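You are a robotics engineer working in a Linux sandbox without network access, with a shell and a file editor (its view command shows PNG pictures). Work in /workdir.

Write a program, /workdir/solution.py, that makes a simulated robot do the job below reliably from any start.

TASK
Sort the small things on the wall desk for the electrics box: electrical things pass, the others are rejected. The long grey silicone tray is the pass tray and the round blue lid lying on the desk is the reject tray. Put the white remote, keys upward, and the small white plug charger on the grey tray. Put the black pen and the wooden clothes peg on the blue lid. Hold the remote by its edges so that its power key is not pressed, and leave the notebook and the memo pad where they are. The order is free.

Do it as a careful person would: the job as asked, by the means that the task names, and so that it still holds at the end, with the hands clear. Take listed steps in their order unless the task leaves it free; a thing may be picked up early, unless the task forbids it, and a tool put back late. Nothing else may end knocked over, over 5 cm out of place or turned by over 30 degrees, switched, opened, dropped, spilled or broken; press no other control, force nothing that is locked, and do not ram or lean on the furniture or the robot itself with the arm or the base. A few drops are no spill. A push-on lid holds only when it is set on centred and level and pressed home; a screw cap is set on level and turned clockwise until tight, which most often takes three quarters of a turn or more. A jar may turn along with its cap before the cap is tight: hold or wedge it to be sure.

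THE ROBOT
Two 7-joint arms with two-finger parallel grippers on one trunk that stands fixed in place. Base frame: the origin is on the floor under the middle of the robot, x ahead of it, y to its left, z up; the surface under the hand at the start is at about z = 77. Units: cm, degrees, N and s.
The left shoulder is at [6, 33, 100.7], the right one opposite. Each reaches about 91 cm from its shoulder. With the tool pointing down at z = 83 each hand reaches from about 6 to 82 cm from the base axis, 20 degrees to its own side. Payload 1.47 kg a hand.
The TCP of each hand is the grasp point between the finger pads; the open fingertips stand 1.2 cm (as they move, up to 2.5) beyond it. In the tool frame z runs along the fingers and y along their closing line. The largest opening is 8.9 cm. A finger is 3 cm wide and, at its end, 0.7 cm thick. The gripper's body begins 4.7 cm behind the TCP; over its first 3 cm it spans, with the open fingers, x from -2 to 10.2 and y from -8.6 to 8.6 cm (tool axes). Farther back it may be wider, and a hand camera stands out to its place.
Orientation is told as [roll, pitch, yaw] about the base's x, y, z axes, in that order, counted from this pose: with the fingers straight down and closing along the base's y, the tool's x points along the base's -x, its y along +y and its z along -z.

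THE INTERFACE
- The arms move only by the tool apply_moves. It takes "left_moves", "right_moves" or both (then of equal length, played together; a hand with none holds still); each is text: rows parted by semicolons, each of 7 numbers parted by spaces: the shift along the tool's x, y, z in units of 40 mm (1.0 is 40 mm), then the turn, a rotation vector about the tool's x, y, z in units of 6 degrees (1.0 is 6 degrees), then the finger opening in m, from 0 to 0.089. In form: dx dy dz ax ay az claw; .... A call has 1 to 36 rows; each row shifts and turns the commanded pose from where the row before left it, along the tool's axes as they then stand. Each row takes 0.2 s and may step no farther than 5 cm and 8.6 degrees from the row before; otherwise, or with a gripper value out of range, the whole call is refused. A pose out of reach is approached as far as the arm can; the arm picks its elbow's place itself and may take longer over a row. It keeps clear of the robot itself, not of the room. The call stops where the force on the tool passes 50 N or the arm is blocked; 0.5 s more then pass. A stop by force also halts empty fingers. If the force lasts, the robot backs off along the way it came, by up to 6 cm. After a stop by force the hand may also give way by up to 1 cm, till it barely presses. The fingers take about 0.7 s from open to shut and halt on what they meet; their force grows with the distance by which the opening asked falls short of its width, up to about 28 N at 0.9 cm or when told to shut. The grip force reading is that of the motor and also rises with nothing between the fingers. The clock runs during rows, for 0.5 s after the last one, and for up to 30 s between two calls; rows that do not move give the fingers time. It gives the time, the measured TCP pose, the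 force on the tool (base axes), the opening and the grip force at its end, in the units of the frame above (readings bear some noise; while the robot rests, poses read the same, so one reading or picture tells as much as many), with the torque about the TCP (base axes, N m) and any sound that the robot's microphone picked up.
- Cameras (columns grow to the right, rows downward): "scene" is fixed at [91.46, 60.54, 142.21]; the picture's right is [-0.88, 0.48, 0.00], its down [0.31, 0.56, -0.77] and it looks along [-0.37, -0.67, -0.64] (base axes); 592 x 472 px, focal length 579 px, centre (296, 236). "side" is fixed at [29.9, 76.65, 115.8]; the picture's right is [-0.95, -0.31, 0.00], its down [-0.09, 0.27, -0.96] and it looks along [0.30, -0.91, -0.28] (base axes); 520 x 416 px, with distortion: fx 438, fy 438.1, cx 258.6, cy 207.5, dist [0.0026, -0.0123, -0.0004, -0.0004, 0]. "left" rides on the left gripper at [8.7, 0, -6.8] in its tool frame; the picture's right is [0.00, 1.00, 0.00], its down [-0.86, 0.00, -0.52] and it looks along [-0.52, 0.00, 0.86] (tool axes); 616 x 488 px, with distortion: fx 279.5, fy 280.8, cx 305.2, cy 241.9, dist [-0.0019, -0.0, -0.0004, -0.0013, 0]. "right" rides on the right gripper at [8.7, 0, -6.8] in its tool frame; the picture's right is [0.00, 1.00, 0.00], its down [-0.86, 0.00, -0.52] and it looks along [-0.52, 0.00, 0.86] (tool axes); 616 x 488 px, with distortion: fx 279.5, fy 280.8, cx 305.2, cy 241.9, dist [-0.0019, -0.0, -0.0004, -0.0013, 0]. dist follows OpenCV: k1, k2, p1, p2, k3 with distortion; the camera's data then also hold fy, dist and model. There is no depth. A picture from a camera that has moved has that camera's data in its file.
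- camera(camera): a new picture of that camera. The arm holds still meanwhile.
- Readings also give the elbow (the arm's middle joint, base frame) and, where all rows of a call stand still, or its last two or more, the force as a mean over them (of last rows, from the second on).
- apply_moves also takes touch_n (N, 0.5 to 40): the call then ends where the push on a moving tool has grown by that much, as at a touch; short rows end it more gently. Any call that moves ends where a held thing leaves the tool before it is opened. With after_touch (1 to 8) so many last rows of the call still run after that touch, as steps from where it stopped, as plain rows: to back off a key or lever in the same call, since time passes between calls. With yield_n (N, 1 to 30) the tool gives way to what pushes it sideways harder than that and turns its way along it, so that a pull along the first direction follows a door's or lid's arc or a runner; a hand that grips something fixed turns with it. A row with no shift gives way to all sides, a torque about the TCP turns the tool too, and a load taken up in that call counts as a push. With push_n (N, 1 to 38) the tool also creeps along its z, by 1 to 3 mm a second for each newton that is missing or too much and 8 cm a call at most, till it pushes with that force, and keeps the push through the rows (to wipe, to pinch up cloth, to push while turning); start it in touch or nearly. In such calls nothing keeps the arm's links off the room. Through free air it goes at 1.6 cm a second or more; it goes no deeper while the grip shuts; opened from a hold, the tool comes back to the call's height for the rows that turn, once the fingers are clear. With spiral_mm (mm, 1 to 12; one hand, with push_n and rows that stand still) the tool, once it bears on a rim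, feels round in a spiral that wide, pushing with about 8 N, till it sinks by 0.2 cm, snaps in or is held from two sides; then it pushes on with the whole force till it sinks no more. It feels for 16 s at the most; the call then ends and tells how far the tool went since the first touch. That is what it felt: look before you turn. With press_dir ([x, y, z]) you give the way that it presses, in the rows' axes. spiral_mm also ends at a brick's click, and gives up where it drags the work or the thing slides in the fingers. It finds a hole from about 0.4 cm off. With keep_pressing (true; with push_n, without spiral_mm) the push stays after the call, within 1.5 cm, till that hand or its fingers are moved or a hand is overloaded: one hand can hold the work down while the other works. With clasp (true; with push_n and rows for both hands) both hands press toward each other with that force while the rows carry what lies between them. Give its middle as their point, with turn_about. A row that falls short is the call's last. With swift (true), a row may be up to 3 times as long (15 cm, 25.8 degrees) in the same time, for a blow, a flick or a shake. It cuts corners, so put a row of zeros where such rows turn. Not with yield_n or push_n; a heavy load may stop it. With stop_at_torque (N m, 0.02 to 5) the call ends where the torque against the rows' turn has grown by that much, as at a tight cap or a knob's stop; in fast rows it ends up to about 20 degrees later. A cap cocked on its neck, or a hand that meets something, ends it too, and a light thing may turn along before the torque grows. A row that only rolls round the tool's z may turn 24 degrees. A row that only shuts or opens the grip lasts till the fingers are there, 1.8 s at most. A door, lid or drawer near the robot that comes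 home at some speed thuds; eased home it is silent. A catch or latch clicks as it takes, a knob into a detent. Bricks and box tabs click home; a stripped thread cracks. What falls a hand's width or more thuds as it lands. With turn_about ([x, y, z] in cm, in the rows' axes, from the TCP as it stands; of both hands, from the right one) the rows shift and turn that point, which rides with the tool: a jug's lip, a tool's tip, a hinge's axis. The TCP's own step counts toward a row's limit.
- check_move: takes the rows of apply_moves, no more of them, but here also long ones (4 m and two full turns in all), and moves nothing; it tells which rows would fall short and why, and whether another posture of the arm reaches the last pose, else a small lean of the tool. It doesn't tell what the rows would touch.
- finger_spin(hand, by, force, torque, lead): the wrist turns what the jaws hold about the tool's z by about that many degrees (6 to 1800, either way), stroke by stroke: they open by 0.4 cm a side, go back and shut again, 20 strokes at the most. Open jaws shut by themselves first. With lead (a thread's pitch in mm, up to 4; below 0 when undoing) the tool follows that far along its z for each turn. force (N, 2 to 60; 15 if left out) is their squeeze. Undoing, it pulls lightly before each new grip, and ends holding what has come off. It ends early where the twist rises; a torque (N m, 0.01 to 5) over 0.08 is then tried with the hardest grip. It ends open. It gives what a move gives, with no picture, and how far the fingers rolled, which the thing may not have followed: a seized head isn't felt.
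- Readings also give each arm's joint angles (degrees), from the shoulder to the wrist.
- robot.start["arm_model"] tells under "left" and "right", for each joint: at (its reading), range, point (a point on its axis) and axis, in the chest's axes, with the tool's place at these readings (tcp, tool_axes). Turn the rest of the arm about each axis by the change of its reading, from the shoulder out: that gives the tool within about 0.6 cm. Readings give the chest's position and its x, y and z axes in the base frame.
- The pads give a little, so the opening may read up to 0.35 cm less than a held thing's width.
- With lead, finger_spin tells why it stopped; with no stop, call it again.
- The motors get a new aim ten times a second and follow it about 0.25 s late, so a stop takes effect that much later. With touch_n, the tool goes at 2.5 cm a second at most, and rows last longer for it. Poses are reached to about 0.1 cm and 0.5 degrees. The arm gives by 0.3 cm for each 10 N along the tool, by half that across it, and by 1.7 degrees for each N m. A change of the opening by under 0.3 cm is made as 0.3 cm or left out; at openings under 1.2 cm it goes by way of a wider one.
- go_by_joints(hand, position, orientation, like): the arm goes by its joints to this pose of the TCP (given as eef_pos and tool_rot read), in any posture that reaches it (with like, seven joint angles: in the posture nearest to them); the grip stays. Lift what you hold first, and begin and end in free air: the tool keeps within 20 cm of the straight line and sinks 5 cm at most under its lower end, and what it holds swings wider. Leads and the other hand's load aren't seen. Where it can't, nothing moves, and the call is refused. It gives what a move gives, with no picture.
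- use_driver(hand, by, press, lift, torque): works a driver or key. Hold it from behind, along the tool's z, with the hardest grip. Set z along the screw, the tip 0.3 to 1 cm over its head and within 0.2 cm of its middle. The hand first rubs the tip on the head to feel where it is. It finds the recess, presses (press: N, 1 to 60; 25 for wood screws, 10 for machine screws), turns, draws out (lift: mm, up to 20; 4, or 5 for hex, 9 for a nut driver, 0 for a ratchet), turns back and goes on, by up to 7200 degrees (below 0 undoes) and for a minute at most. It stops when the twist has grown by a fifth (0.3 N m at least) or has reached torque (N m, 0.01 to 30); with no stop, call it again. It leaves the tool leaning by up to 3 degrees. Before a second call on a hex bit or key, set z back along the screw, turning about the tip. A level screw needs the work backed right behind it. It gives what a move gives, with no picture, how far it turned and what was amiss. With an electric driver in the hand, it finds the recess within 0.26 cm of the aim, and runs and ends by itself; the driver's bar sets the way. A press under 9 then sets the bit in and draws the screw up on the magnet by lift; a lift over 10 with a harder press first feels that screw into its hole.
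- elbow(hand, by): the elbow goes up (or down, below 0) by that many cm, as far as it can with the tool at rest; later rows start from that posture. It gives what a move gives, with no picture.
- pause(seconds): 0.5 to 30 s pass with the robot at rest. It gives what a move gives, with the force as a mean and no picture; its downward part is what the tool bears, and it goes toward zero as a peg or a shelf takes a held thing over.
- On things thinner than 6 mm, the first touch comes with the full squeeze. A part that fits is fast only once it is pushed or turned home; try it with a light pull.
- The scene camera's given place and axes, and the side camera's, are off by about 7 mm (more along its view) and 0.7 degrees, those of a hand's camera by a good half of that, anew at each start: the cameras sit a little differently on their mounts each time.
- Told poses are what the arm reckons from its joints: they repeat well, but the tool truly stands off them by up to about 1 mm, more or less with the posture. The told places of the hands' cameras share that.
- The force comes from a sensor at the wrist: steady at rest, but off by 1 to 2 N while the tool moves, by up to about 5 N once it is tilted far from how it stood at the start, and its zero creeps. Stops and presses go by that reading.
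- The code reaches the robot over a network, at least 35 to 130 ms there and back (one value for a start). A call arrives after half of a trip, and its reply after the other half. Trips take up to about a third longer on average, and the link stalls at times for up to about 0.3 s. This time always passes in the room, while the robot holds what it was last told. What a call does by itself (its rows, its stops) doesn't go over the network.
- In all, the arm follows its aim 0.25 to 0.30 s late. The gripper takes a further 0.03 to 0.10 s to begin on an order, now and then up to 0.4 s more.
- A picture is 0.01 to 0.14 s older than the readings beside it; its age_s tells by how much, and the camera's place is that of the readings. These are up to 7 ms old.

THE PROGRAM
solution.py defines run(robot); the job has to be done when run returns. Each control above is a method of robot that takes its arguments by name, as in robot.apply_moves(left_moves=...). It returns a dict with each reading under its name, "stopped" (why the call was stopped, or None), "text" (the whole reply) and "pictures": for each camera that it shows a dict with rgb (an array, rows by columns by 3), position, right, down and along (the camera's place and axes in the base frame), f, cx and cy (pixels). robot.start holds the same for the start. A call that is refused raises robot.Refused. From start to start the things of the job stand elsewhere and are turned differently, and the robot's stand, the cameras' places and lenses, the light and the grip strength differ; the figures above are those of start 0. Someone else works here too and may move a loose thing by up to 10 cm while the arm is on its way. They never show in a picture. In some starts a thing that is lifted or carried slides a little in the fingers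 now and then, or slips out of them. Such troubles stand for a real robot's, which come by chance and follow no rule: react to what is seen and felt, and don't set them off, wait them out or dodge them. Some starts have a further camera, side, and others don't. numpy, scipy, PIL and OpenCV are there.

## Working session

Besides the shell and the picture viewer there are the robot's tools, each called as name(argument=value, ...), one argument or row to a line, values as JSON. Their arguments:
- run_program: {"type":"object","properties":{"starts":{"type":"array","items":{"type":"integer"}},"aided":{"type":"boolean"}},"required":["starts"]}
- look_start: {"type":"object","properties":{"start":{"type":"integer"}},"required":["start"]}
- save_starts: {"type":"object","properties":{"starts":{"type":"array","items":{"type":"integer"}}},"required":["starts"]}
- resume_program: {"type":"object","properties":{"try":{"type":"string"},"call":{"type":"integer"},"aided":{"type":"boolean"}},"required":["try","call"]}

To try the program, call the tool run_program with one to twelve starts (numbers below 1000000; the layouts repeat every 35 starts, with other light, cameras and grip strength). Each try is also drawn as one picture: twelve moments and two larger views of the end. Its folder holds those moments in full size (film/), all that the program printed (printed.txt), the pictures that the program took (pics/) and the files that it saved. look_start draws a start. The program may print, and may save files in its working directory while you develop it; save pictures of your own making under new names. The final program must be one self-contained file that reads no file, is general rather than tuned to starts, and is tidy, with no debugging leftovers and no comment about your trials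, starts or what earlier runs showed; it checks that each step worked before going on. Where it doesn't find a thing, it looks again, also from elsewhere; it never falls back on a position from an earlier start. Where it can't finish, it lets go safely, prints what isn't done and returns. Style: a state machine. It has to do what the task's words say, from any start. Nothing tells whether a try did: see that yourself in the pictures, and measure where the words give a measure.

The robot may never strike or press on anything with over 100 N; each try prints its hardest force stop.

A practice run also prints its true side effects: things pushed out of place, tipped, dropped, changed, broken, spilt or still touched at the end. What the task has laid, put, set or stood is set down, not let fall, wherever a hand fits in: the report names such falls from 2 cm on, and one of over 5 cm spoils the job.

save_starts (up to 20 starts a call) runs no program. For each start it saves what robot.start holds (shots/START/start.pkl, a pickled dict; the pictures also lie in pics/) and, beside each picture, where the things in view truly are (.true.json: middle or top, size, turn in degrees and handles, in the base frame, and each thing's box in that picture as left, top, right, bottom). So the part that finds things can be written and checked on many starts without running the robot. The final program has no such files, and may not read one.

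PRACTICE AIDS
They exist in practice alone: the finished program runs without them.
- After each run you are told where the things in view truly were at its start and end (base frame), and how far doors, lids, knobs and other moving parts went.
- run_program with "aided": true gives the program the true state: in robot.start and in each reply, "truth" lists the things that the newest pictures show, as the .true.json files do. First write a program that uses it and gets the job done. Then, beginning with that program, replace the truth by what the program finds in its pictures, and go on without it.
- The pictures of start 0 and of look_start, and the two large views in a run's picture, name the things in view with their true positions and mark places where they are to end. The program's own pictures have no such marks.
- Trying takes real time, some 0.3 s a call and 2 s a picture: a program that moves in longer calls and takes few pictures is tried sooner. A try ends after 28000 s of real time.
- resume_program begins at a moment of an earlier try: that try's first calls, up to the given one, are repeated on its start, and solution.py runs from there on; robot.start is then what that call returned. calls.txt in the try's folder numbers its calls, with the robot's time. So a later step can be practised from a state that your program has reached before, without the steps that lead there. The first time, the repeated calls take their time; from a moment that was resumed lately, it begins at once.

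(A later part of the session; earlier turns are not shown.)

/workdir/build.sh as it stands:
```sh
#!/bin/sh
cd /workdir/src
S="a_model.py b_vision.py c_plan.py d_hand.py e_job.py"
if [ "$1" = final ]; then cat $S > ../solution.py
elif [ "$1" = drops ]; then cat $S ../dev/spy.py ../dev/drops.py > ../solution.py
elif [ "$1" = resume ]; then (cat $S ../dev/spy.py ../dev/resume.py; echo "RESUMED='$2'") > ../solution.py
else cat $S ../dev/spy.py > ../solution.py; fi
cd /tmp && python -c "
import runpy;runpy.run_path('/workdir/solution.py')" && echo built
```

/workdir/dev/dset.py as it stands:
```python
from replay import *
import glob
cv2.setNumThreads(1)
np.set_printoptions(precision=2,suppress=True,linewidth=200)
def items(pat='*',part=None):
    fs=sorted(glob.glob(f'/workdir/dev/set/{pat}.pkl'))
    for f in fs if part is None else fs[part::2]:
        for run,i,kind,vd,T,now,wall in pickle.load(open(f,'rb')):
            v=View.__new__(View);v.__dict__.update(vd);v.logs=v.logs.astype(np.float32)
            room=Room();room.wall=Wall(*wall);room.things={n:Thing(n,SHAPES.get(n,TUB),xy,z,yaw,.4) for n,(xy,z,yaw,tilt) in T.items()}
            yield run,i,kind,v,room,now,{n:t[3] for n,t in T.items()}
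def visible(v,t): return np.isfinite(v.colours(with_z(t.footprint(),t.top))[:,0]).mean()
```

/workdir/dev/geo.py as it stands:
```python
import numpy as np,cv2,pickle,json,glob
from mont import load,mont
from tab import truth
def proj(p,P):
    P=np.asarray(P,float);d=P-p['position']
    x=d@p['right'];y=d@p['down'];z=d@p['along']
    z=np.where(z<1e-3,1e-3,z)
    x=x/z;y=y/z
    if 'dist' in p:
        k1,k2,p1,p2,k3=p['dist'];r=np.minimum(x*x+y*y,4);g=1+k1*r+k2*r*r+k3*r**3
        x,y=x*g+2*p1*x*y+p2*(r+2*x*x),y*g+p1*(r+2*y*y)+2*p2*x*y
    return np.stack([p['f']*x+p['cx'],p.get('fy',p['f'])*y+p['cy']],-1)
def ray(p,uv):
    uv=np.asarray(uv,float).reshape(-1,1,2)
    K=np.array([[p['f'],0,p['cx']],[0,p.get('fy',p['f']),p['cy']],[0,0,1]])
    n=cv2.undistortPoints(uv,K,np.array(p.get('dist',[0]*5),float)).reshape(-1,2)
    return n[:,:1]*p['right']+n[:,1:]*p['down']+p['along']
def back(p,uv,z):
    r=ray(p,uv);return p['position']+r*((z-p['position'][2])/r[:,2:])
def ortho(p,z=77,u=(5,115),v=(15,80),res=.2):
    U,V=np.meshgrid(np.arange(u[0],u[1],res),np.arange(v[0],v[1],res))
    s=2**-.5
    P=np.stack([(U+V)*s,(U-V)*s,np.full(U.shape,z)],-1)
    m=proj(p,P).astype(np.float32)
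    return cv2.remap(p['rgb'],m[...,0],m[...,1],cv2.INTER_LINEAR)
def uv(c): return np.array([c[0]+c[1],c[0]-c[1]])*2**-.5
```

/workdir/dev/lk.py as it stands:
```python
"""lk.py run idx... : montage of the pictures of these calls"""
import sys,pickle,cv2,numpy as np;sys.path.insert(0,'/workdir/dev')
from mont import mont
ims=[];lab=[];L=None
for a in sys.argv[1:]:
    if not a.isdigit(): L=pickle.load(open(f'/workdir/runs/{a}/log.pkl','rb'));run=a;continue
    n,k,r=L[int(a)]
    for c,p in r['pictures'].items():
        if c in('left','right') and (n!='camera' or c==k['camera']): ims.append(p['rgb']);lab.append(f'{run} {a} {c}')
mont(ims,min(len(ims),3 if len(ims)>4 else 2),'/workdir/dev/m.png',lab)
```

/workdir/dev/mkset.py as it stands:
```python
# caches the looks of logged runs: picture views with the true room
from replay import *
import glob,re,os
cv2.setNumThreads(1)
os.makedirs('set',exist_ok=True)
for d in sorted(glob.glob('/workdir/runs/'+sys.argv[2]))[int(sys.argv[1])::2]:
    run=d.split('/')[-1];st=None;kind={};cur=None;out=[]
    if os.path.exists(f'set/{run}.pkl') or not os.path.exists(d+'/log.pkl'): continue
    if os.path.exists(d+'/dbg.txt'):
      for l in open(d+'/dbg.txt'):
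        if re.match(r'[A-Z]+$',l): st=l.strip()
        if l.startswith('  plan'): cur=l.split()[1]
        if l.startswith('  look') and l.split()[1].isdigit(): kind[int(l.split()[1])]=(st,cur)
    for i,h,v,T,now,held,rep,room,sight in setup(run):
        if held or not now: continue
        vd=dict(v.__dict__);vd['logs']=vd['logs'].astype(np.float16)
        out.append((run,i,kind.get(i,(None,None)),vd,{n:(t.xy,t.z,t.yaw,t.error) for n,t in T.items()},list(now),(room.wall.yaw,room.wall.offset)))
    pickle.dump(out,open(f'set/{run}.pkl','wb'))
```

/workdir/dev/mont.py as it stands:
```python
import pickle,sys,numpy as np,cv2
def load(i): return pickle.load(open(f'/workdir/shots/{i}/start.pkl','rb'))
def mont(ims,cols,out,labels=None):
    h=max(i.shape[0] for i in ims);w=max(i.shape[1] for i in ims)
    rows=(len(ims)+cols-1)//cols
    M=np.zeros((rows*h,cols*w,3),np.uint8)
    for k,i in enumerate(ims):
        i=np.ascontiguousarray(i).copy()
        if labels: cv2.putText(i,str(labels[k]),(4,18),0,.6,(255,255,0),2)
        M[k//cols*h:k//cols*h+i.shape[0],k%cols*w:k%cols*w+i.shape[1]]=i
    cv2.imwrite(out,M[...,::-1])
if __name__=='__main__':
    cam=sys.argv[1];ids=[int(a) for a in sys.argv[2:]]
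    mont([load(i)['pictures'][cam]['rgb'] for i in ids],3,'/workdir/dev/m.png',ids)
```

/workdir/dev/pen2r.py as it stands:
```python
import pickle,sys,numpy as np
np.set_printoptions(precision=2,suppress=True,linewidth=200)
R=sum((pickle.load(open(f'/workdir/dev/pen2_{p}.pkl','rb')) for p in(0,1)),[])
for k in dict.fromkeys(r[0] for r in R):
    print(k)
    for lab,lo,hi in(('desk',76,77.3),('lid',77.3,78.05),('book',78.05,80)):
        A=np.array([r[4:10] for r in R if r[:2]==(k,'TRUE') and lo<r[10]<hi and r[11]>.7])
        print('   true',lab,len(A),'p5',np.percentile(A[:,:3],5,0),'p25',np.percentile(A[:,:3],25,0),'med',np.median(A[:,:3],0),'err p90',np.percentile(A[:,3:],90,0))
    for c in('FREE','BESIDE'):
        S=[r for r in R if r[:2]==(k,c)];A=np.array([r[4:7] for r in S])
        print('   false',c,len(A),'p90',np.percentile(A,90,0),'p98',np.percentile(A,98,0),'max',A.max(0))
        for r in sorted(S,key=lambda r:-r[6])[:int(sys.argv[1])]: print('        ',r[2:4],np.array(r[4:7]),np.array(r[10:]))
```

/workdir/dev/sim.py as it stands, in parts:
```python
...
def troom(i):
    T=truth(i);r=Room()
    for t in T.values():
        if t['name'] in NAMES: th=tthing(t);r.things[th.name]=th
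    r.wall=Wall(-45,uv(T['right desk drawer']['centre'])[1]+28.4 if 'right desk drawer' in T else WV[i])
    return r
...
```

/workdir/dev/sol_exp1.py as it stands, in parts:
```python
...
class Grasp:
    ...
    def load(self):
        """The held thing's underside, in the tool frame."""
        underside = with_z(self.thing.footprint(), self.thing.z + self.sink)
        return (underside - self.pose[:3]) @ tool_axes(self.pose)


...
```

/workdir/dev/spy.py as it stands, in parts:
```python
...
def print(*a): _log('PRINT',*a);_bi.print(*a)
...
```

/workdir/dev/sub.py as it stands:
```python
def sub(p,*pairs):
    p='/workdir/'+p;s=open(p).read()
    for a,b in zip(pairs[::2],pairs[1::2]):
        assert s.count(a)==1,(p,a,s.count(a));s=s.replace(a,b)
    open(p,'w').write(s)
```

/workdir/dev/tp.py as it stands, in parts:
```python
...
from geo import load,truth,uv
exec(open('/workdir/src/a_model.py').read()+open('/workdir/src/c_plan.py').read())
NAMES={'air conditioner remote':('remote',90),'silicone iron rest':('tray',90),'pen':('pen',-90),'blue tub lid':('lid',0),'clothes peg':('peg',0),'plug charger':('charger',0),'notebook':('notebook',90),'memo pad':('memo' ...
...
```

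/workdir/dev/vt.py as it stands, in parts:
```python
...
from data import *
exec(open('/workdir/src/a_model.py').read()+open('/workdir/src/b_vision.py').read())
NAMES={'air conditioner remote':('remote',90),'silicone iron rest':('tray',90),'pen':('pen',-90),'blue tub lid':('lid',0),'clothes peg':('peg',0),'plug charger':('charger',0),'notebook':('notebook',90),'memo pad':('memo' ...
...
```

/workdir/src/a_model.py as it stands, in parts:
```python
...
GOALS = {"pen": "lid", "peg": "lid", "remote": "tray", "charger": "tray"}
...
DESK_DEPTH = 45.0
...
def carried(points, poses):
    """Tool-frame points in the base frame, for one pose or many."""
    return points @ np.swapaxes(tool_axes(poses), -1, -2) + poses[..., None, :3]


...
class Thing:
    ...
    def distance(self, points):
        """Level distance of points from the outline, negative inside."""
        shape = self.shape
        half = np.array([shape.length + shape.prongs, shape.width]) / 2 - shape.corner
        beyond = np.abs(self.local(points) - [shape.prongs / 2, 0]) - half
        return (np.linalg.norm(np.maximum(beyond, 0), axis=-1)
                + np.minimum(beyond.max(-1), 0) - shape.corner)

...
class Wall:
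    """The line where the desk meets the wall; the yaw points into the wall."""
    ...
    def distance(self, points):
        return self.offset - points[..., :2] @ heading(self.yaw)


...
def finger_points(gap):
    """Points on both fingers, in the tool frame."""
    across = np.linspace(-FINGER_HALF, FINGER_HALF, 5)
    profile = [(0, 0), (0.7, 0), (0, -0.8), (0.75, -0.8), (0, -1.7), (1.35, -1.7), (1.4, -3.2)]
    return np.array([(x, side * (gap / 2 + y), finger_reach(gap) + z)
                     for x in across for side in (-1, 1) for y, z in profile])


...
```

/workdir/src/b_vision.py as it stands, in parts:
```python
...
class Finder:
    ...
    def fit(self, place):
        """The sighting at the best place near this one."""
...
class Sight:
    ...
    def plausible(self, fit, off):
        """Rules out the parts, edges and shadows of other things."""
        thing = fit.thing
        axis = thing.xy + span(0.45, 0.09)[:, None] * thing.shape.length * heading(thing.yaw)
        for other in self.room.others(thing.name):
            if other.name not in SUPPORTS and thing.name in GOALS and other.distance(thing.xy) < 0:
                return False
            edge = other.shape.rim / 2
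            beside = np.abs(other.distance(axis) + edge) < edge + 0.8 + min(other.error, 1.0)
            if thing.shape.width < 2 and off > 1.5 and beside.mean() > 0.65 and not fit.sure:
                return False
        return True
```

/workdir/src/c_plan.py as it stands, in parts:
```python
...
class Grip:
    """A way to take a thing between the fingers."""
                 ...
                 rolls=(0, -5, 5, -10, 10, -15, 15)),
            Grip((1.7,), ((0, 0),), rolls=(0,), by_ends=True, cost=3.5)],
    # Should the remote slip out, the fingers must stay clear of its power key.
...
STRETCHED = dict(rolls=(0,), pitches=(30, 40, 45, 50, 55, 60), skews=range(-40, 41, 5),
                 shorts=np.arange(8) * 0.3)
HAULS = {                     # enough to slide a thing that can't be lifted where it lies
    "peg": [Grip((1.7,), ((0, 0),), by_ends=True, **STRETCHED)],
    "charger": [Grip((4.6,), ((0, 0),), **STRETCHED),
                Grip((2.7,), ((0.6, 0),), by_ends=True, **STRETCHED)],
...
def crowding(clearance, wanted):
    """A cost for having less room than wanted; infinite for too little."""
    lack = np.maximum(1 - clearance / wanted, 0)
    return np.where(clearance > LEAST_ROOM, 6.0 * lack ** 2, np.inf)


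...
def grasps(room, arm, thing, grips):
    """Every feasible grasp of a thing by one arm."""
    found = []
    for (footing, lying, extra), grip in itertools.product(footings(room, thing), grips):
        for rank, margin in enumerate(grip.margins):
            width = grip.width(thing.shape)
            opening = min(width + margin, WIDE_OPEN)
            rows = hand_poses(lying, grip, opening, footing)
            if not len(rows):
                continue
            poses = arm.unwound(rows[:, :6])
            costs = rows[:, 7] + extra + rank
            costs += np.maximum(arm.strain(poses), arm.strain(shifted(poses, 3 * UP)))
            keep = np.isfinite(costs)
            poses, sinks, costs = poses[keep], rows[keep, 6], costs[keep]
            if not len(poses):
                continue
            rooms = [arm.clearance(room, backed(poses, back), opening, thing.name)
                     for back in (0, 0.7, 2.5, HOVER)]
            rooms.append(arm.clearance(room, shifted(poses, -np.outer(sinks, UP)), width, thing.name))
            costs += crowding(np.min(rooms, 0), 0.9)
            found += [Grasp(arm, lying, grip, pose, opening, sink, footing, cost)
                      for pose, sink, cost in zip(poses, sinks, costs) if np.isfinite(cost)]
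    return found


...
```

```bash
cd /workdir && cut -c1-235 runs/014_start39/dbg.txt | head -130
```

```text
ORIENT
SURVEY
   . 1 132.1 right 19 [28.07, -30.97, 105.83] [-0.2, -0.1, 180.0] F [-0.5, -0.5, -0.1] gap 8.89 q [27, -54, -13, 142, -10, 91, 19] e [-12, -43, 122] 
   . 2 136.9 left 21 [56.74, -3.0, 103.54] [0.1, 19.9, 149.8] F [-0.4, -0.2, -0.3] gap 8.89 q [52, 14, -18, 96, 3, 51, 3] e [15, 25, 128] 
  look 3 left lid(-0.0 0.0 0) tray(0.2 -0.3 0) notebook(0.1 -0.1 -1) memo(0.0 -0.3 -2) pen(-0.4 0.3 -0) peg(0.2 0.3 -1) | sought charger remote | cpu 1.0
   . 4 141.3 left 14 [76.42, 20.8, 102.56] [0.3, 30.1, 165.4] F [-1.0, -0.2, -0.2] gap 8.89 q [28, 28, -24, 83, 21, 42, -18] e [23, 26, 124] 
  look 5 left lid=(-0.0 0.0 0) notebook=(0.1 -0.1 -1) charger(0.2 0.2 -91) BAD pen=(-0.4 0.3 -0) tub(0.2 0.8 0) | sought remote | cpu 0.3
   . 6 144.3 left 9 [64.02, 10.96, 103.55] [-0.4, 20.2, 164.8] F [-0.4, 0.0, -0.1] gap 8.89 q [44, 14, -26, 96, 5, 51, 3] e [16, 26, 128] 
  look 7 left lid(-0.2 0.1 0) tray=(0.2 -0.3 0) notebook(0.2 0.1 -0) memo(0.0 -0.0 3) remote(0.3 0.1 0) charger=(0.2 0.2 -91) BAD pen(-0.0 0.2 1) | sought | cpu 0.3
CHOOSE
  plan pen  right [71.6, -10.2, 80.6, 30.6, 5.0, 0.0] open 2.8 w 1.0 foot 77.9 cost 1.6 spot [71.2, -10.1, 77.9, 30.0] cpu 0.3
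APPROACH
   . 8 149.5 left 19 [27.94, 41.0, 105.83] [0.0, -0.2, -179.8] F [0.4, 0.0, 0.0] gap 8.89 q [27, -58, -27, 139, -22, 96, 10] e [-13, 45, 120] 
   . 9 155.3 right 25 [71.03, -10.46, 86.49] [0.1, 5.0, -149.5] F [-0.8, -0.5, 0.1] gap 2.75 q [29, 47, -16, 68, 15, 62, -19] e [28, -22, 117] 
  look 10 right lid(0.1 0.0 0) memo=(0.0 -0.0 3) pen(-0.0 0.2 -1) | sought | cpu 0.2
  plan pen  right [71.6, -10.2, 80.6, 28.8, 5.0, 0.0] open 2.8 w 1.0 foot 77.9 cost 0.1 spot [71.3, -10.3, 77.9, 30.0] cpu 0.2
GRASP
   . 11 157.5 right 5 [71.46, -10.3, 82.32] [0.0, 4.9, -151.1] F [-0.7, -0.2, -0.1] gap 2.75 q [29, 51, -16, 68, 15, 58, -18] e [29, -22, 115] 
  look 12 right pen(-0.1 0.2 -0) | sought | cpu 0.1
   . 13 161.5 right 35 [71.6, -10.1, 80.58] [0.1, 4.9, -151.0] F [-0.8, -0.6, 1.0] gap 2.75 q [28, 53, -15, 68, 15, 56, -17] e [30, -22, 114] STOP stopped in row 16 (right hand): the force on the tool changed by as much as was asked; t
   . 14 162.4 right 1 [71.5, -10.19, 80.65] [0.1, 5.0, -151.0] F [-0.7, -0.5, -0.1] gap 2.75 q [29, 52, -15, 68, 15, 56, -18] e [30, -22, 115] 
   . 15 164.2 right 4 [71.5, -10.2, 80.65] [-0.4, 5.2, -151.1] F [-0.6, -0.4, -0.2] gap 0.97 q [28, 52, -15, 69, 16, 56, -18] e [30, -22, 115] 
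CARRY
   . 16 165.6 right 4 [71.51, -10.2, 82.96] [-0.4, 5.2, -151.1] F [-0.7, -0.3, -0.2] gap 0.97 q [28, 50, -15, 68, 15, 58, -18] e [29, -22, 115] 
   . 17 167.1 right 4 [71.26, -10.37, 82.92] [0.3, 4.8, -150.2] F [-0.9, -0.3, 0.2] gap 0.97 q [29, 50, -15, 69, 14, 58, -18] e [29, -22, 116] 
  look 18 right lid=(0.1 0.0 0) | sought | cpu 0.1
PLACE
   . 19 168.4 right 2 [71.13, -10.37, 82.94] [-0.1, 5.1, -150.2] F [-0.7, -0.5, 0.2] gap 0.97 q [28, 50, -15, 69, 15, 58, -18] e [29, -22, 116] 
   . 20 173.5 right 36 [71.27, -10.33, 80.65] [-0.1, 5.2, -149.7] F [-0.7, -0.5, 0.5] gap 0.97 q [28, 51, -14, 70, 15, 55, -19] e [30, -22, 115] STOP stopped in row 22 (right hand): the force on the tool changed by as much as was asked
   . 21 175.1 right 4 [71.27, -10.33, 80.65] [-0.1, 5.1, -149.7] F [-1.0, -0.7, 0.2] gap 2.75 q [28, 51, -14, 70, 15, 56, -19] e [30, -22, 115] 
   . 22 176.8 right 5 [70.72, -10.61, 86.66] [-0.1, 5.1, -149.8] F [-0.9, -0.4, 0.1] gap 2.75 q [28, 46, -15, 70, 14, 61, -18] e [28, -23, 118] 
  look 23 right lid(0.0 0.1 0) memo(0.4 -1.0 2) pen(-0.1 0.1 1) | sought | cpu 0.2
SURVEY
CHOOSE
  plan peg HAUL left [66.4, -29.5, 79.4, -44.8, 55.0, 0.0] open 8.9 w 7.2 foot 77.0 cost 12.0 spot [61.3, -24.1, 77.0, 45.2] cpu 0.7
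APPROACH
   . 24 183.6 right 25 [27.99, -30.99, 105.79] [0.2, -0.2, -179.9] F [-0.6, -0.5, -0.3] gap 8.89 q [26, -54, -12, 142, -10, 91, 19] e [-12, -43, 122] 
   . 25 190.2 left 30 [62.9, -26.12, 82.73] [0.1, 55.1, 135.1] F [-0.4, 0.3, 0.1] gap 8.89 q [48, 62, -8, 73, -27, -11, 32] e [26, 13, 110] 
  look 26 left peg(0.1 -0.1 -1) | sought | cpu 0.2
  plan peg HAUL left [66.4, -29.6, 79.4, -44.6, 55.0, 0.0] open 8.9 w 7.2 foot 77.0 cost 12.5 spot [61.5, -24.4, 77.0, 45.4] cpu 0.5
GRASP
   . 27 192.7 left 5 [64.67, -27.88, 81.09] [0.1, 55.0, 135.7] F [-0.7, 0.4, 0.0] gap 8.89 q [45, 70, -4, 60, -26, -6, 29] e [27, 12, 106] 
  look 28 left peg(0.1 -0.1 -0) | sought | cpu 0.2
   . 29 198.3 left 26 [66.44, -29.63, 78.92] [0.0, 55.0, 135.6] F [-0.7, 0.4, 1.2] gap 8.89 q [43, 83, 4, 40, -25, 3, 22] e [28, 13, 99] STOP stopped in row 23 (left hand): the force on the tool changed by as much as was asked; the 
   . 30 199.3 left 1 [66.39, -29.55, 79.27] [0.0, 54.9, 135.1] F [-0.7, 0.4, -0.3] gap 8.89 q [42, 81, 4, 42, -26, 2, 21] e [28, 13, 100] 
   . 31 201.3 left 4 [66.38, -29.58, 79.62] [-0.1, 55.0, 135.1] F [-1.1, 0.7, 2.8] gap 0.0 q [43, 81, 4, 42, -26, 2, 22] e [28, 13, 100] 
PRINT Trouble in GRASP: the fingers did not close on the peg
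RECOVER
   . 32 202.5 left 2 [66.4, -29.57, 81.38] [-0.3, 54.8, 135.1] F [-0.7, 0.6, 0.0] gap 0.0 q [42, 77, 4, 46, -26, 2, 22] e [28, 13, 102] 
   . 33 204.5 left 4 [66.4, -29.57, 81.4] [-0.2, 54.8, 135.1] F [-0.6, 0.5, 0.2] gap 8.89 q [42, 77, 4, 46, -26, 2, 22] e [28, 13, 102] 
   . 34 206.2 left 5 [62.92, -26.09, 84.9] [-0.3, 54.9, 135.1] F [-0.4, 0.2, 0.1] gap 8.89 q [47, 59, -6, 74, -27, -9, 30] e [25, 13, 111] 
  look 35 left peg(0.1 -0.0 0) | sought | cpu 0.4
SURVEY
CHOOSE
  plan peg HAUL left [66.6, -29.8, 79.4, -44.9, 55.0, 0.0] open 8.9 w 7.2 foot 77.0 cost 20.4 spot [61.9, -24.8, 77.0, 45.1] cpu 0.5
APPROACH
   . 36 208.8 left 5 [63.09, -26.35, 82.76] [-0.2, 54.8, 134.7] F [-0.6, 0.4, -0.1] gap 8.89 q [47, 62, -6, 72, -26, -10, 30] e [26, 13, 110] 
  look 37 left peg(0.1 -0.1 -0) | sought | cpu 0.3
  plan peg HAUL left [66.4, -29.6, 79.4, -45.3, 55.0, 0.0] open 8.9 w 7.2 foot 77.0 cost 20.7 spot [61.9, -24.8, 77.0, 44.7] cpu 0.5
GRASP
   . 38 211.4 left 5 [64.75, -27.82, 81.11] [0.4, 55.1, 135.2] F [-0.5, 0.6, 0.0] gap 8.89 q [44, 70, -2, 60, -26, -6, 27] e [27, 13, 106] 
  look 39 left peg(0.1 -0.1 -1) | sought | cpu 0.2
   . 40 216.6 left 26 [66.37, -29.63, 78.96] [0.3, 55.1, 135.1] F [-0.5, 0.3, 0.3] gap 8.89 q [42, 82, 5, 41, -25, 2, 20] e [28, 13, 99] STOP stopped in row 21 (left hand): the force on the tool changed by as much as was asked; the 
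   . 41 217.6 left 1 [66.44, -29.52, 79.43] [-0.3, 54.8, 134.6] F [-0.6, 0.5, 0.0] gap 8.89 q [42, 81, 5, 42, -26, 2, 20] e [28, 13, 100] 
   . 42 219.8 left 4 [66.38, -29.6, 79.61] [0.2, 55.1, 134.7] F [-3.0, 0.6, 2.5] gap 0.0 q [42, 81, 6, 42, -26, 2, 20] e [28, 13, 100] 
PRINT Trouble in GRASP: the fingers did not close on the peg
RECOVER
   . 43 220.8 left 2 [66.48, -29.53, 81.3] [0.0, 54.9, 134.6] F [-0.3, 0.4, -0.1] gap 0.0 q [42, 78, 6, 45, -26, 2, 20] e [28, 13, 102] STOP stopped in row 2 (left hand): the held thing left the tool; the commanded pose is now the 
   . 44 222.9 left 4 [66.48, -29.55, 81.33] [0.1, 55.0, 134.7] F [-0.5, 0.5, -0.2] gap 8.89 q [42, 78, 6, 45, -26, 2, 20] e [28, 13, 102] 
   . 45 224.5 left 5 [63.06, -26.03, 84.74] [0.0, 55.0, 134.6] F [-0.3, 0.6, -0.3] gap 8.89 q [46, 59, -5, 74, -27, -9, 28] e [26, 13, 111] 
  look 46 left peg(0.1 0.1 0) | sought | cpu 0.4
SURVEY
CHOOSE
  plan peg HAUL left [67.0, -29.3, 79.4, -44.6, 55.0, 0.0] open 8.9 w 7.2 foot 77.0 cost 22.6 spot [62.3, -24.4, 77.0, 45.4] cpu 0.4
APPROACH
   . 47 227.1 left 5 [63.49, -25.9, 82.93] [0.1, 55.0, 135.6] F [-0.5, 0.5, -0.1] gap 8.89 q [47, 62, -7, 72, -25, -10, 29] e [26, 13, 110] 
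  look 48 left peg(0.1 0.2 1) | sought | cpu 0.2
  plan peg HAUL left [66.9, -29.3, 79.4, -43.9, 55.0, 0.0] open 8.9 w 7.2 foot 77.0 cost 22.1 spot [62.2, -24.3, 77.0, 46.1] cpu 0.4
GRASP
   . 49 229.5 left 5 [65.13, -27.55, 80.98] [0.1, 55.0, 136.2] F [-0.4, 0.5, 0.0] gap 8.89 q [45, 70, -4, 60, -24, -6, 27] e [27, 13, 106] 
  look 50 left peg(0.1 -0.0 -1) | sought | cpu 0.2
   . 51 235.1 left 26 [66.99, -29.25, 78.93] [0.0, 55.0, 136.0] F [-0.3, 0.1, 0.7] gap 8.89 q [43, 83, 3, 39, -23, 3, 20] e [28, 13, 99] STOP stopped in row 22 (left hand): the force on the tool changed by as much as was asked; the 
   . 52 235.9 left 1 [66.89, -29.3, 79.25] [0.1, 54.9, 136.1] F [-0.9, 0.4, -0.6] gap 8.89 q [43, 82, 3, 40, -23, 3, 20] e [28, 13, 100] 
   . 53 237.9 left 4 [66.92, -29.33, 79.84] [0.2, 55.1, 136.0] F [-5.1, 3.8, 5.4] gap 0.0 q [43, 81, 3, 41, -23, 3, 20] e [28, 13, 100] 
PRINT Trouble in GRASP: the fingers did not close on the peg
RECOVER
   . 54 239.2 left 2 [66.94, -29.28, 81.39] [0.1, 54.8, 136.0] F [-0.6, 0.3, 0.1] gap 0.0 q [42, 78, 4, 44, -24, 3, 20] e [28, 13, 101] STOP stopped in row 2 (left hand): the held thing left the tool; the commanded pose is now the 
   . 55 241.4 left 4 [66.95, -29.27, 81.39] [0.0, 54.8, 135.9] F [-0.7, 0.4, -0.2] gap 8.84 q [42, 78, 4, 44, -24, 3, 20] e [28, 13, 102] 
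   . 56 243.2 left 5 [63.4, -25.81, 84.88] [0.0, 54.8, 135.9] F [-0.5, 0.5, -0.1] gap 8.84 q [47, 59, -6, 74, -25, -9, 28] e [26, 13, 111] 
  look 57 left peg(0.1 0.0 -0) | sought | cpu 0.4
SURVEY
CHOOSE
  plan peg HAUL left [67.4, -28.6, 79.4, -45.3, 55.0, 0.0] open 8.9 w 7.2 foot 77.0 cost 26.5 spot [62.7, -24.0, 77.0, 44.7] cpu 0.5
APPROACH
   . 58 245.8 left 5 [63.94, -25.19, 82.74] [0.0, 55.0, 134.7] F [-0.3, 0.5, 0.1] gap 8.84 q [44, 62, -4, 73, -25, -11, 26] e [26, 14, 110] 
  look 59 left peg(0.1 0.0 -0) | sought | cpu 0.3
  plan peg HAUL left [67.6, -28.8, 79.4, -45.3, 55.0, 0.0] open 8.9 w 7.2 foot 77.0 cost 26.2 spot [62.7, -24.0, 77.0, 44.7] cpu 0.5
GRASP
   . 60 248.4 left 5 [65.85, -27.12, 81.09] [0.1, 55.0, 134.7] F [-0.3, 0.5, -0.2] gap 8.84 q [42, 71, 1, 59, -25, -5, 23] e [28, 13, 105] 
  look 61 left peg(0.0 -0.1 -0) | sought | cpu 0.2
   . 62 254.2 left 26 [67.57, -28.85, 78.93] [0.0, 55.0, 134.7] F [-0.8, 0.4, 1.3] gap 8.84 q [41, 84, 8, 38, -24, 4, 15] e [28, 13, 99] STOP stopped in row 24 (left hand): the force on the tool changed by as much as was asked; the 
   . 63 255.2 left 1 [67.51, -28.79, 79.44] [0.0, 55.1, 134.7] F [-0.4, 0.5, -0.3] gap 8.84 q [41, 83, 8, 40, -24, 3, 16] e [28, 13, 99] 
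   . 64 256.6 left 4 [67.32, -28.75, 79.7] [0.3, 55.1, 134.9] F [-0.6, 0.9, -0.2] gap 0.0 q [41, 81, 7, 42, -25, 2, 17] e [28, 13, 100] STOP stopped in row 1 (left hand): the force on the tool passed its limit at 50 N (the readings
PRINT Trouble in GRASP: the fingers did not close on the peg
RECOVER
   . 65 257.6 left 2 [67.32, -28.77, 81.73] [0.2, 55.2, 134.8] F [-0.1, 0.3, -0.3] gap 0.0 q [40, 77, 7, 46, -25, 2, 18] e [28, 13, 102] 
   . 66 259.6 left 4 [67.29, -28.74, 81.82] [0.2, 55.2, 134.9] F [-0.1, 0.3, -0.4] gap 8.84 q [40, 77, 7, 46, -25, 2, 18] e [28, 13, 102] 
   . 67 261.3 left 5 [63.86, -25.18, 85.26] [0.2, 55.2, 134.9] F [-0.4, 0.6, -0.3] gap 8.84 q [44, 58, -3, 75, -26, -9, 25] e [26, 14, 112] 
  look 68 left peg(0.1 0.0 -0) | sought | cpu 0.4
SURVEY
CHOOSE
  plan peg HAUL left [67.7, -28.7, 79.4, -45.2, 55.0, 0.0] open 8.9 w 7.2 foot 77.0 cost 29.1 spot [62.8, -23.9, 77.0, 44.8] cpu 0.5
APPROACH
   . 69 263.9 left 5 [64.22, -25.28, 82.83] [0.3, 54.9, 134.8] F [-0.4, 0.3, 0.1] gap 8.84 q [43, 62, -3, 72, -25, -10, 25] e [27, 14, 110] 
  look 70 left peg(0.1 0.1 0) | sought | cpu 0.4
  plan peg HAUL left [67.6, -28.7, 79.4, -44.6, 55.0, 0.0] open 8.9 w 7.2 foot 77.0 cost 28.2 spot [62.8, -23.8, 77.0, 45.4] cpu 0.5
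GRASP
   . 71 266.4 left 5 [65.93, -27.0, 81.04] [-0.2, 55.1, 135.2] F [-0.3, 0.5, -0.1] gap 8.84 q [43, 70, -1, 60, -24, -6, 23] e [28, 13, 106] 
  look 72 left peg(0.1 -0.0 -0) | sought | cpu 0.2
   . 73 271.7 left 26 [67.62, -28.62, 78.92] [-0.1, 55.1, 135.3] F [-0.2, 0.5, 1.0] gap 8.84 q [41, 83, 6, 39, -23, 3, 17] e [28, 13, 99] STOP stopped in row 22 (left hand): the force on the tool changed by as much as was asked; the 
   . 74 272.6 left 1 [67.63, -28.62, 79.32] [0.5, 54.7, 135.8] F [-0.5, 0.4, -0.5] gap 8.84 q [41, 82, 6, 40, -23, 3, 16] e [28, 13, 99] 
   . 75 273.8 left 4 [67.23, -28.96, 79.93] [0.8, 54.7, 135.7] F [-4.7, 3.8, 2.8] gap 1.28 q [41, 81, 6, 42, -23, 3, 17] e [28, 13, 100] STOP stopped in row 1 (left hand): the force on the tool passed its limit at 75 N (the readings
HAUL
   . 76 274.4 left 14 [67.38, -28.58, 79.68] [0.7, 54.7, 135.7] F [0.0, 0.5, -0.1] gap 0.0 q [41, 80, 6, 43, -23, 2, 17] e [28, 13, 100] STOP stopped in row 1 (left hand): the held thing left the tool; the commanded pose is now the 
PRINT Trouble in HAUL: the left hand was stopped in row 1 (left hand): the held thing left the tool
RECOVER
   . 77 275.5 left 2 [67.35, -28.54, 81.75] [0.6, 54.7, 135.7] F [-0.4, 0.4, -0.3] gap 0.0 q [41, 77, 6, 47, -23, 2, 17] e [28, 13, 102] 
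   . 78 277.7 left 4 [67.35, -28.54, 81.7] [0.6, 54.7, 135.7] F [-0.5, 0.4, -0.3] gap 8.89 q [41, 77, 6, 47, -23, 2, 17] e [28, 13, 102] 
   . 79 279.4 left 5 [63.91, -25.13, 85.27] [0.6, 54.7, 135.7] F [-0.3, 0.3, 0.0] gap 8.89 q [44, 58, -3, 75, -24, -9, 24] e [26, 14, 112] 
  look 80 left peg(0.1 0.0 -1) | sought | cpu 0.4
```

```bash
cd /workdir && grep -l "passed its limit" runs/*/dbg.txt; cd dev && python - <<'E'
from sub import sub
sub('src/c_plan.py',
'''    "peg": [Grip((1.7,), ((0, 0),), by_ends=True, **STRETCHED)],
''','',
'''rolls=(0,), by_ends=True, cost=3.5)],''','''rolls=(0,), by_ends=True, cost=3.5, shut=6.2)],''',
'''            costs += crowding(np.min(rooms, 0), 0.9)
''','''            rooms.append(room.wall.distance(carried(finger_points(grip.shut), poses)).min(-1))
            costs += crowding(np.min(rooms, 0), 0.9)
''')
E
cd .. && sh build.sh && cd dev && (python mkset.py 0 '013*' & python mkset.py 1 '013*'; wait; ls set | wc -l)
cat > pen_variants.txt <<'E'
{'h4':dict()}
E
(timeout 500 python pen2.py 0 & timeout 500 python pen2.py 1; wait); python pen2r.py 6
```

```text
runs/014_start39/dbg.txt
built
45
h4
   true desk 7 p5 [0.62 0.34 0.92] p25 [0.74 0.53 1.1 ] med [0.84 0.66 1.23] err p90 [0.93 0.46 4.7 ]
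   true lid 124 p5 [0.87 0.7  1.28] p25 [0.91 0.82 1.36] med [0.94 0.87 1.4 ] err p90 [0.46 0.4  1.2 ]
   true book 186 p5 [0.83 0.56 1.2 ] p25 [0.89 0.82 1.34] med [0.91 0.86 1.37] err p90 [0.45 0.65 1.66]
   false FREE 133 p90 [0.7  0.41 1.01] p98 [0.77 0.57 1.08] max [0.81 0.62 1.13]
         ('013_start41', 9) [0.81 0.53 1.13] [77.    0.78 29.13 -2.91]
         ('007_start9', 5) [0.78 0.38 1.09] [77.    1.   82.34 52.52]
         ('011_start9', 8) [0.77 0.39 1.09] [77.    1.   82.62 52.76]
         ('012_start18', 7) [0.77 0.37 1.08] [77.    1.   81.74 52.12]
         ('012_start35', 29) [0.76 0.37 1.07] [77.    1.   79.76 43.01]
         ('011_start16', 5) [0.75 0.34 1.05] [77.    1.   87.85 44.24]
   false BESIDE 137 p90 [0.8  0.6  1.17] p98 [0.84 0.69 1.23] max [0.91 0.79 1.26]
         ('011_start15', 42) [0.84 0.74 1.26] [78.2   1.   70.9   7.93]
         ('011_start9', 25) [0.84 0.79 1.25] [77.    0.88 73.45 10.35]
         ('012_start38', 67) [0.83 0.73 1.24] [77.    0.97 61.96 -4.46]
         ('011_start13', 25) [0.83 0.65 1.22] [77.    1.   80.69  0.13]
         ('012_start18', 88) [0.91 0.51 1.22] [77.    0.78 45.62 15.94]
         ('012_start35', 151) [0.82 0.63 1.21] [77.    1.   66.05 -1.54]
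```

```bash
cd /workdir/dev && python - <<'E'
import pickle,numpy as np
np.set_printoptions(precision=2,suppress=True,linewidth=200)
R=sum((pickle.load(open(f'pen2_{p}.pkl','rb')) for p in(0,1)),[])
T=[r for r in R if r[1]=='TRUE' and r[11]>.7]
for r in T:
    if r[10]<77.3 or r[4]<.8 or r[5]<.45: print(r[2:4],np.array(r[4:12]))
E
```

```text
('012_start19', 23) [ 0.86  0.75  1.29  0.92  0.09  0.33 77.    1.  ]
('012_start19', 25) [ 0.87  0.79  1.31  0.94  0.43  0.37 77.    1.  ]
('012_start19', 36) [ 0.65  0.46  0.99  0.09  0.23  5.13 77.    1.  ]
('012_start19', 42) [ 0.6   0.28  0.89  0.43  0.46  4.41 77.    1.  ]
('012_start19', 45) [ 0.87  0.76  1.29  0.92  0.24  1.55 77.    0.97]
('012_start36', 31) [ 0.8   0.67  1.15  0.34  0.5   0.97 78.2   0.75]
('013_start40', 42) [ 0.83  0.66  1.23  0.42  0.46  0.79 77.    1.  ]
('013_start40', 44) [ 0.84  0.6   1.22  0.71  0.18  4.   77.    1.  ]
```

```bash
cd /workdir/dev && sed -n 1,16p ../runs/013_start41/dbg.txt | cut -c1-200; python lk.py 013_start41 9 007_start9 5 012_start19 36 42
```

```text
ORIENT
SURVEY
   . 1 6.7 right 26 [27.97, -31.04, 105.83] [0.0, 0.1, 179.8] F [-0.1, 0.0, 0.2] gap 8.87 q [-12, -53, 10, 142, 8, 91, -6] e [-14, -28, 122] 
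   . 2 13.3 left 30 [53.43, 14.8, 103.57] [0.0, 20.1, 165.0] F [0.0, 0.0, 0.0] gap 8.87 q [-21, -12, 40, 122, 8, 47, 0] e [5, 29, 130] 
  look 3 left lid(0.0 -0.1 0) tray(0.3 -0.3 -0) notebook(-0.0 -0.2 -0) remote(-0.1 -0.1 -0) pen(-0.2 0.7 -0) peg(-0.1 0.0 -2) | sought charger memo | cpu 2.2
   . 4 19.2 left 15 [77.85, 37.43, 103.52] [-0.2, 19.9, 179.8] F [0.1, 0.3, -0.1] gap 8.87 q [-21, 39, 29, 62, -19, 64, 5] e [27, 38, 121] 
  look 5 left notebook=(-0.0 -0.2 -0) remote=(-0.1 -0.1 -0) charger(-0.1 0.0 -0) pen=(-0.2 0.7 -0) | sought memo | cpu 0.5
   . 6 22.4 left 10 [61.06, 28.71, 103.52] [0.2, 19.9, 180.0] F [-0.2, 0.0, -0.1] gap 8.87 q [-30, 0, 34, 113, -2, 48, 6] e [11, 32, 130] 
  look 7 left lid(-0.1 0.0 0) tray=(0.3 -0.3 -0) notebook(0.2 -0.0 -0) remote(0.2 0.0 1) pen(-0.2 0.5 -1) | sought memo | cpu 0.4
   . 8 26.4 left 14 [46.75, 1.62, 103.6] [0.0, 20.2, 135.4] F [0.0, 0.2, 0.0] gap 8.87 q [-12, -11, 46, 120, 15, 48, -18] e [5, 29, 130] 
  look 9 left lid(0.2 -0.3 0) tray(-0.1 -0.1 0) notebook=(0.2 -0.0 -0) pen=(-0.2 0.5 -1) peg(-0.1 -0.2 -1) | sought memo | cpu 0.5
   . 10 32.4 left 24 [85.11, 49.6, 100.77] [-0.1, 40.0, -165.4] F [-0.4, -0.1, -0.2] gap 8.87 q [-19, 45, 12, 63, -17, 33, 12] e [29, 40, 118] 
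  look 11 left charger=(-0.1 0.0 -0) tub(-0.2 -0.3 0) | sought memo | cpu 0.4
CHOOSE
  plan pen  left [64.6, 26.4, 81.1, 34.5, -5.0, -5.0] open 2.8 w 1.0 foot 78.2 cost 2.0 spot [69.8, 5.2, 77.9, 40.0] cpu 0.7
APPROACH
```

View /workdir/dev/m.png

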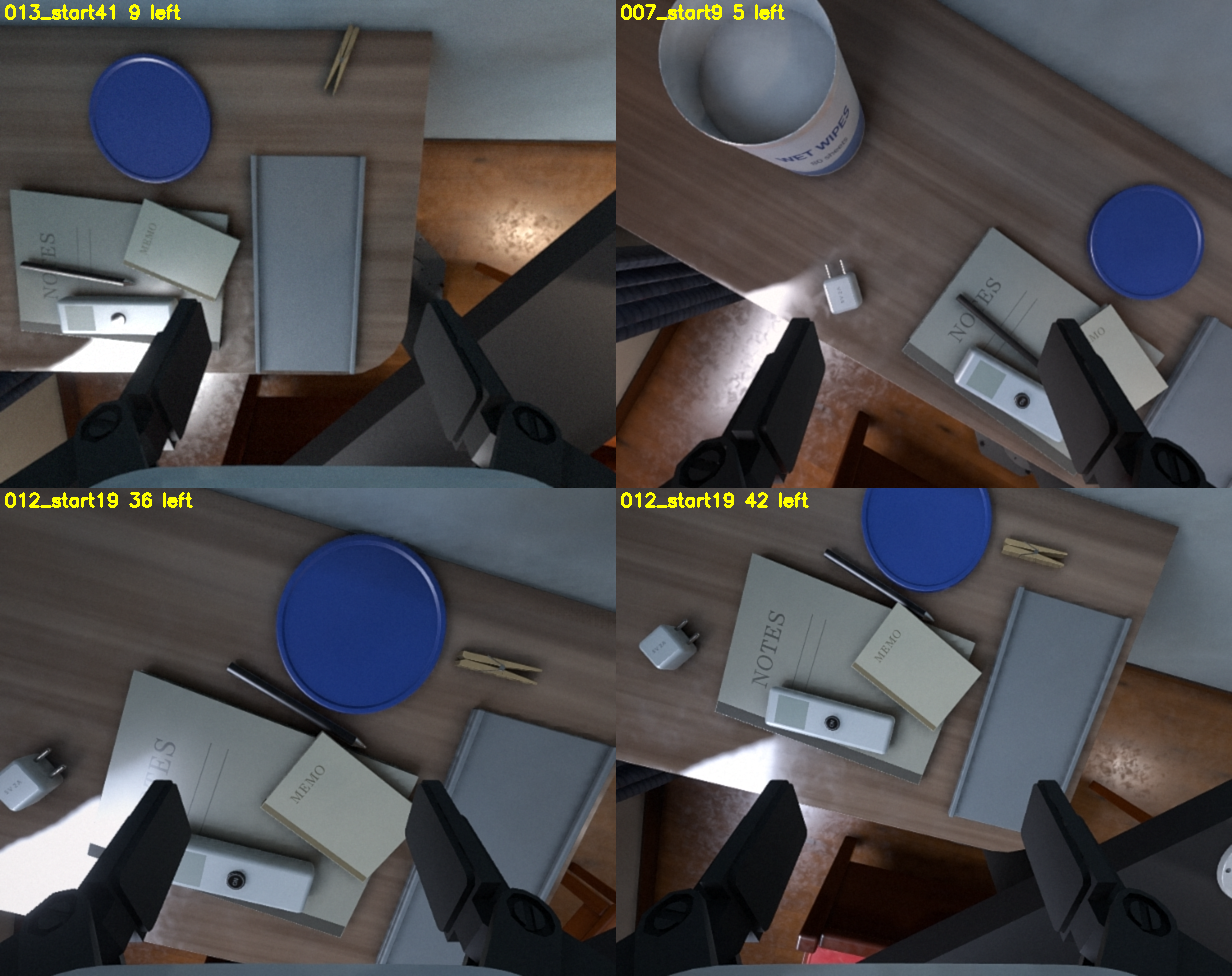

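```bash
cd /workdir/dev && python - <<'E'
import pickle,numpy as np
from dset import *
R=sum((pickle.load(open(f'pen2_{p}.pkl','rb')) for p in(0,1)),[])
F=sorted([r for r in R if r[1]=='FREE'],key=lambda r:-r[4])[:16]
for r in F:
    S=pickle.load(open(f'set/{r[2]}.pkl','rb'));w=[Wall(*s[-1]) for s in S if s[1]==r[3]][0]
    print(r[2:4],np.array(r[4:7]),np.array(r[10:]),'wall %.1f'%w.distance(np.array(r[12:14])))
from sim import troom
for i in range(20):
    room=troom(i);print(i,{n:round(float(room.wall.distance(room.things[n].xy)),1) for n in GOALS})
E
```

```text
('013_start41', 9) [0.81 0.53 1.13] [77.    0.78 29.13 -2.91] wall 33.1
('007_start9', 5) [0.78 0.38 1.09] [77.    1.   82.34 52.52] wall 44.2
('011_start9', 8) [0.77 0.39 1.09] [77.    1.   82.62 52.76] wall 44.1
('012_start18', 7) [0.77 0.37 1.08] [77.    1.   81.74 52.12] wall 45.0
('012_start35', 29) [0.76 0.37 1.07] [77.    1.   79.76 43.01] wall 44.4
('011_start16', 5) [0.75 0.34 1.05] [77.    1.   87.85 44.24] wall 44.6
('010_start11', 5) [0.74 0.3  1.03] [77.    1.   80.55 57.89] wall 44.1
('005_start17', 5) [0.74 0.3  1.03] [77.    1.   81.32 51.74] wall 44.7
('010_start9', 72) [0.74 0.3  0.98] [ 77.     0.75  50.86 -20.07] wall 15.5
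('013_start40', 7) [0.74 0.23 1.  ] [77.    1.   87.12 50.7 ] wall 44.8
('010_start10', 5) [0.73 0.39 1.04] [77.    1.   82.52 46.15] wall 44.3
('009_start4', 52) [0.72 0.36 1.  ] [77.    0.88 45.67  8.66] wall 44.7
('008_start0', 5) [0.71 0.37 1.03] [77.    1.   82.6  46.13] wall 44.8
('010_start13', 5) [0.7  0.28 0.99] [77.    1.   88.14 44.38] wall 44.8
('010_start8', 5) [0.7  0.34 1.01] [77.    1.   82.91 45.97] wall 44.6
('013_start39', 7) [0.7  0.24 0.97] [77.    1.   44.94  8.83] wall 44.8
0 {'pen': 32.3, 'peg': 4.6, 'remote': 37.7, 'charger': 23.8}
1 {'pen': 29.1, 'peg': 10.1, 'remote': 34.6, 'charger': 38.6}
2 {'pen': 32.3, 'peg': 8.8, 'remote': 37.7, 'charger': 25.8}
3 {'pen': 32.6, 'peg': 6.0, 'remote': 38.0, 'charger': 37.8}
4 {'pen': 32.0, 'peg': 4.1, 'remote': 37.5, 'charger': 22.6}
5 {'pen': 29.2, 'peg': 6.4, 'remote': 34.6, 'charger': 41.2}
6 {'pen': 29.0, 'peg': 3.2, 'remote': 34.4, 'charger': 17.0}
7 {'pen': 29.1, 'peg': 7.0, 'remote': 34.5, 'charger': 25.9}
8 {'pen': 32.9, 'peg': 6.9, 'remote': 38.2, 'charger': 29.7}
9 {'pen': 31.6, 'peg': 7.8, 'remote': 37.0, 'charger': 37.1}
10 {'pen': 32.3, 'peg': 3.8, 'remote': 37.7, 'charger': 35.3}
11 {'pen': 29.0, 'peg': 9.2, 'remote': 34.5, 'charger': 32.4}
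12 {'pen': 27.7, 'peg': 9.7, 'remote': 33.2, 'charger': 31.4}
13 {'pen': 29.1, 'peg': 6.3, 'remote': 34.6, 'charger': 31.3}
14 {'pen': 26.0, 'peg': 5.3, 'remote': 31.4, 'charger': 13.8}
15 {'pen': 29.1, 'peg': 6.6, 'remote': 34.6, 'charger': 40.2}
16 {'pen': 29.2, 'peg': 7.1, 'remote': 34.6, 'charger': 31.6}
17 {'pen': 29.0, 'peg': 3.3, 'remote': 34.5, 'charger': 21.0}
18 {'pen': 33.1, 'peg': 4.5, 'remote': 38.4, 'charger': 37.4}
19 {'pen': 26.0, 'peg': 7.0, 'remote': 31.4, 'charger': 27.9}
```

```bash
cd /workdir/dev && python - <<'E'
from sub import sub
sub('src/b_vision.py',
'''        """Rules out the parts, edges and shadows of other things."""
        thing = fit.thing
''','''        """Rules out the desk's edge, and the parts, edges and shadows of other things."""
        thing = fit.thing
        if self.room.wall.distance(thing.xy) > DESK_DEPTH - 1.2:
            return False
''')
E
cd .. && sh build.sh && ls shots | head -50 | tr '\n' ' '; cat dev/geo.py | head -30; ls dev/*.py | tr '\n' ' '; sed -n 1,40p dev/tp2.py
```

```text
built
0 1 10 11 12 13 14 15 16 17 18 19 2 3 4 5 6 7 8 9 import numpy as np,cv2,pickle,json,glob
from mont import load,mont
from tab import truth
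def proj(p,P):
    P=np.asarray(P,float);d=P-p['position']
    x=d@p['right'];y=d@p['down'];z=d@p['along']
    z=np.where(z<1e-3,1e-3,z)
    x=x/z;y=y/z
    if 'dist' in p:
        k1,k2,p1,p2,k3=p['dist'];r=np.minimum(x*x+y*y,4);g=1+k1*r+k2*r*r+k3*r**3
        x,y=x*g+2*p1*x*y+p2*(r+2*x*x),y*g+p1*(r+2*y*y)+2*p2*x*y
    return np.stack([p['f']*x+p['cx'],p.get('fy',p['f'])*y+p['cy']],-1)
def ray(p,uv):
    uv=np.asarray(uv,float).reshape(-1,1,2)
    K=np.array([[p['f'],0,p['cx']],[0,p.get('fy',p['f']),p['cy']],[0,0,1]])
    n=cv2.undistortPoints(uv,K,np.array(p.get('dist',[0]*5),float)).reshape(-1,2)
    return n[:,:1]*p['right']+n[:,1:]*p['down']+p['along']
def back(p,uv,z):
    r=ray(p,uv);return p['position']+r*((z-p['position'][2])/r[:,2:])
def ortho(p,z=77,u=(5,115),v=(15,80),res=.2):
    U,V=np.meshgrid(np.arange(u[0],u[1],res),np.arange(v[0],v[1],res))
    s=2**-.5
    P=np.stack([(U+V)*s,(U-V)*s,np.full(U.shape,z)],-1)
    m=proj(p,P).astype(np.float32)
    return cv2.remap(p['rgb'],m[...,0],m[...,1],cv2.INTER_LINEAR)
def uv(c): return np.array([c[0]+c[1],c[0]-c[1]])*2**-.5
dev/a_model_v1.py dev/again.py dev/b_vision_v1.py dev/base.py dev/c1.py dev/c_plan_v1.py dev/d_hand_v1.py dev/data.py dev/drops.py dev/dset.py dev/exp1.py dev/fp.py dev/geo.py dev/gr.py dev/gs.py dev/gsr.py dev/lk.py dev/m1.py dev/m2.py dev/mkset.py dev/mont.py dev/moves.py dev/pen2.py dev/pen2r.py dev/pg.py dev/pg2.py dev/pg3.py dev/pp.py dev/replay.py dev/resume.py dev/rp.py dev/s1.py dev/s2.py dev/s3.py dev/s4.py dev/sim.py dev/sim2.py dev/sol_exp1.py dev/spy.py dev/st1.py dev/sub.py dev/t1.py dev/t2.py dev/t3.py dev/t4.py dev/t5.py dev/t6.py dev/tab.py dev/tp.py dev/tp2.py dev/v2.py dev/v3.py dev/v4.py dev/v5.py dev/v6.py dev/v7.py dev/v8.py dev/vt.py # planner coverage for far chargers
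from dset import *
from collections import Counter
L=pickle.load(open('/workdir/runs/010_start13/log.pkl','rb'));r=R();r.start=L[0][2];r.Refused=KeyError
J=Job(r);room=[x for x in items('010_start13')][-1][4];J.room=room;J.sought=set();del room.things['tub']
sh=J.hands['left'].arm.shoulder
for d in (84,86,87,88,89,89.5,90,90.5,91,91.5,92):
    out=[]
    for yaw in range(0,180,15):
        room.things['charger']=Thing('charger',SHAPES['charger'],sh[:2]+d*heading(-3),77.,yaw-3,.3)
        ok=J.plan('charger');g=J.transfer
        out.append('   -   ' if not ok else ('H%3d/%3.1f'%(wrap(g.pose[3]-yaw+3,90),np.linalg.norm(g.held(np.append(g.thing.xy,78.2)[None])[0][[0,2]]-[0,2.])) if J.hauling else '  ok%2d '%g.pose[4]))
    print(d,' '.join(out))
```

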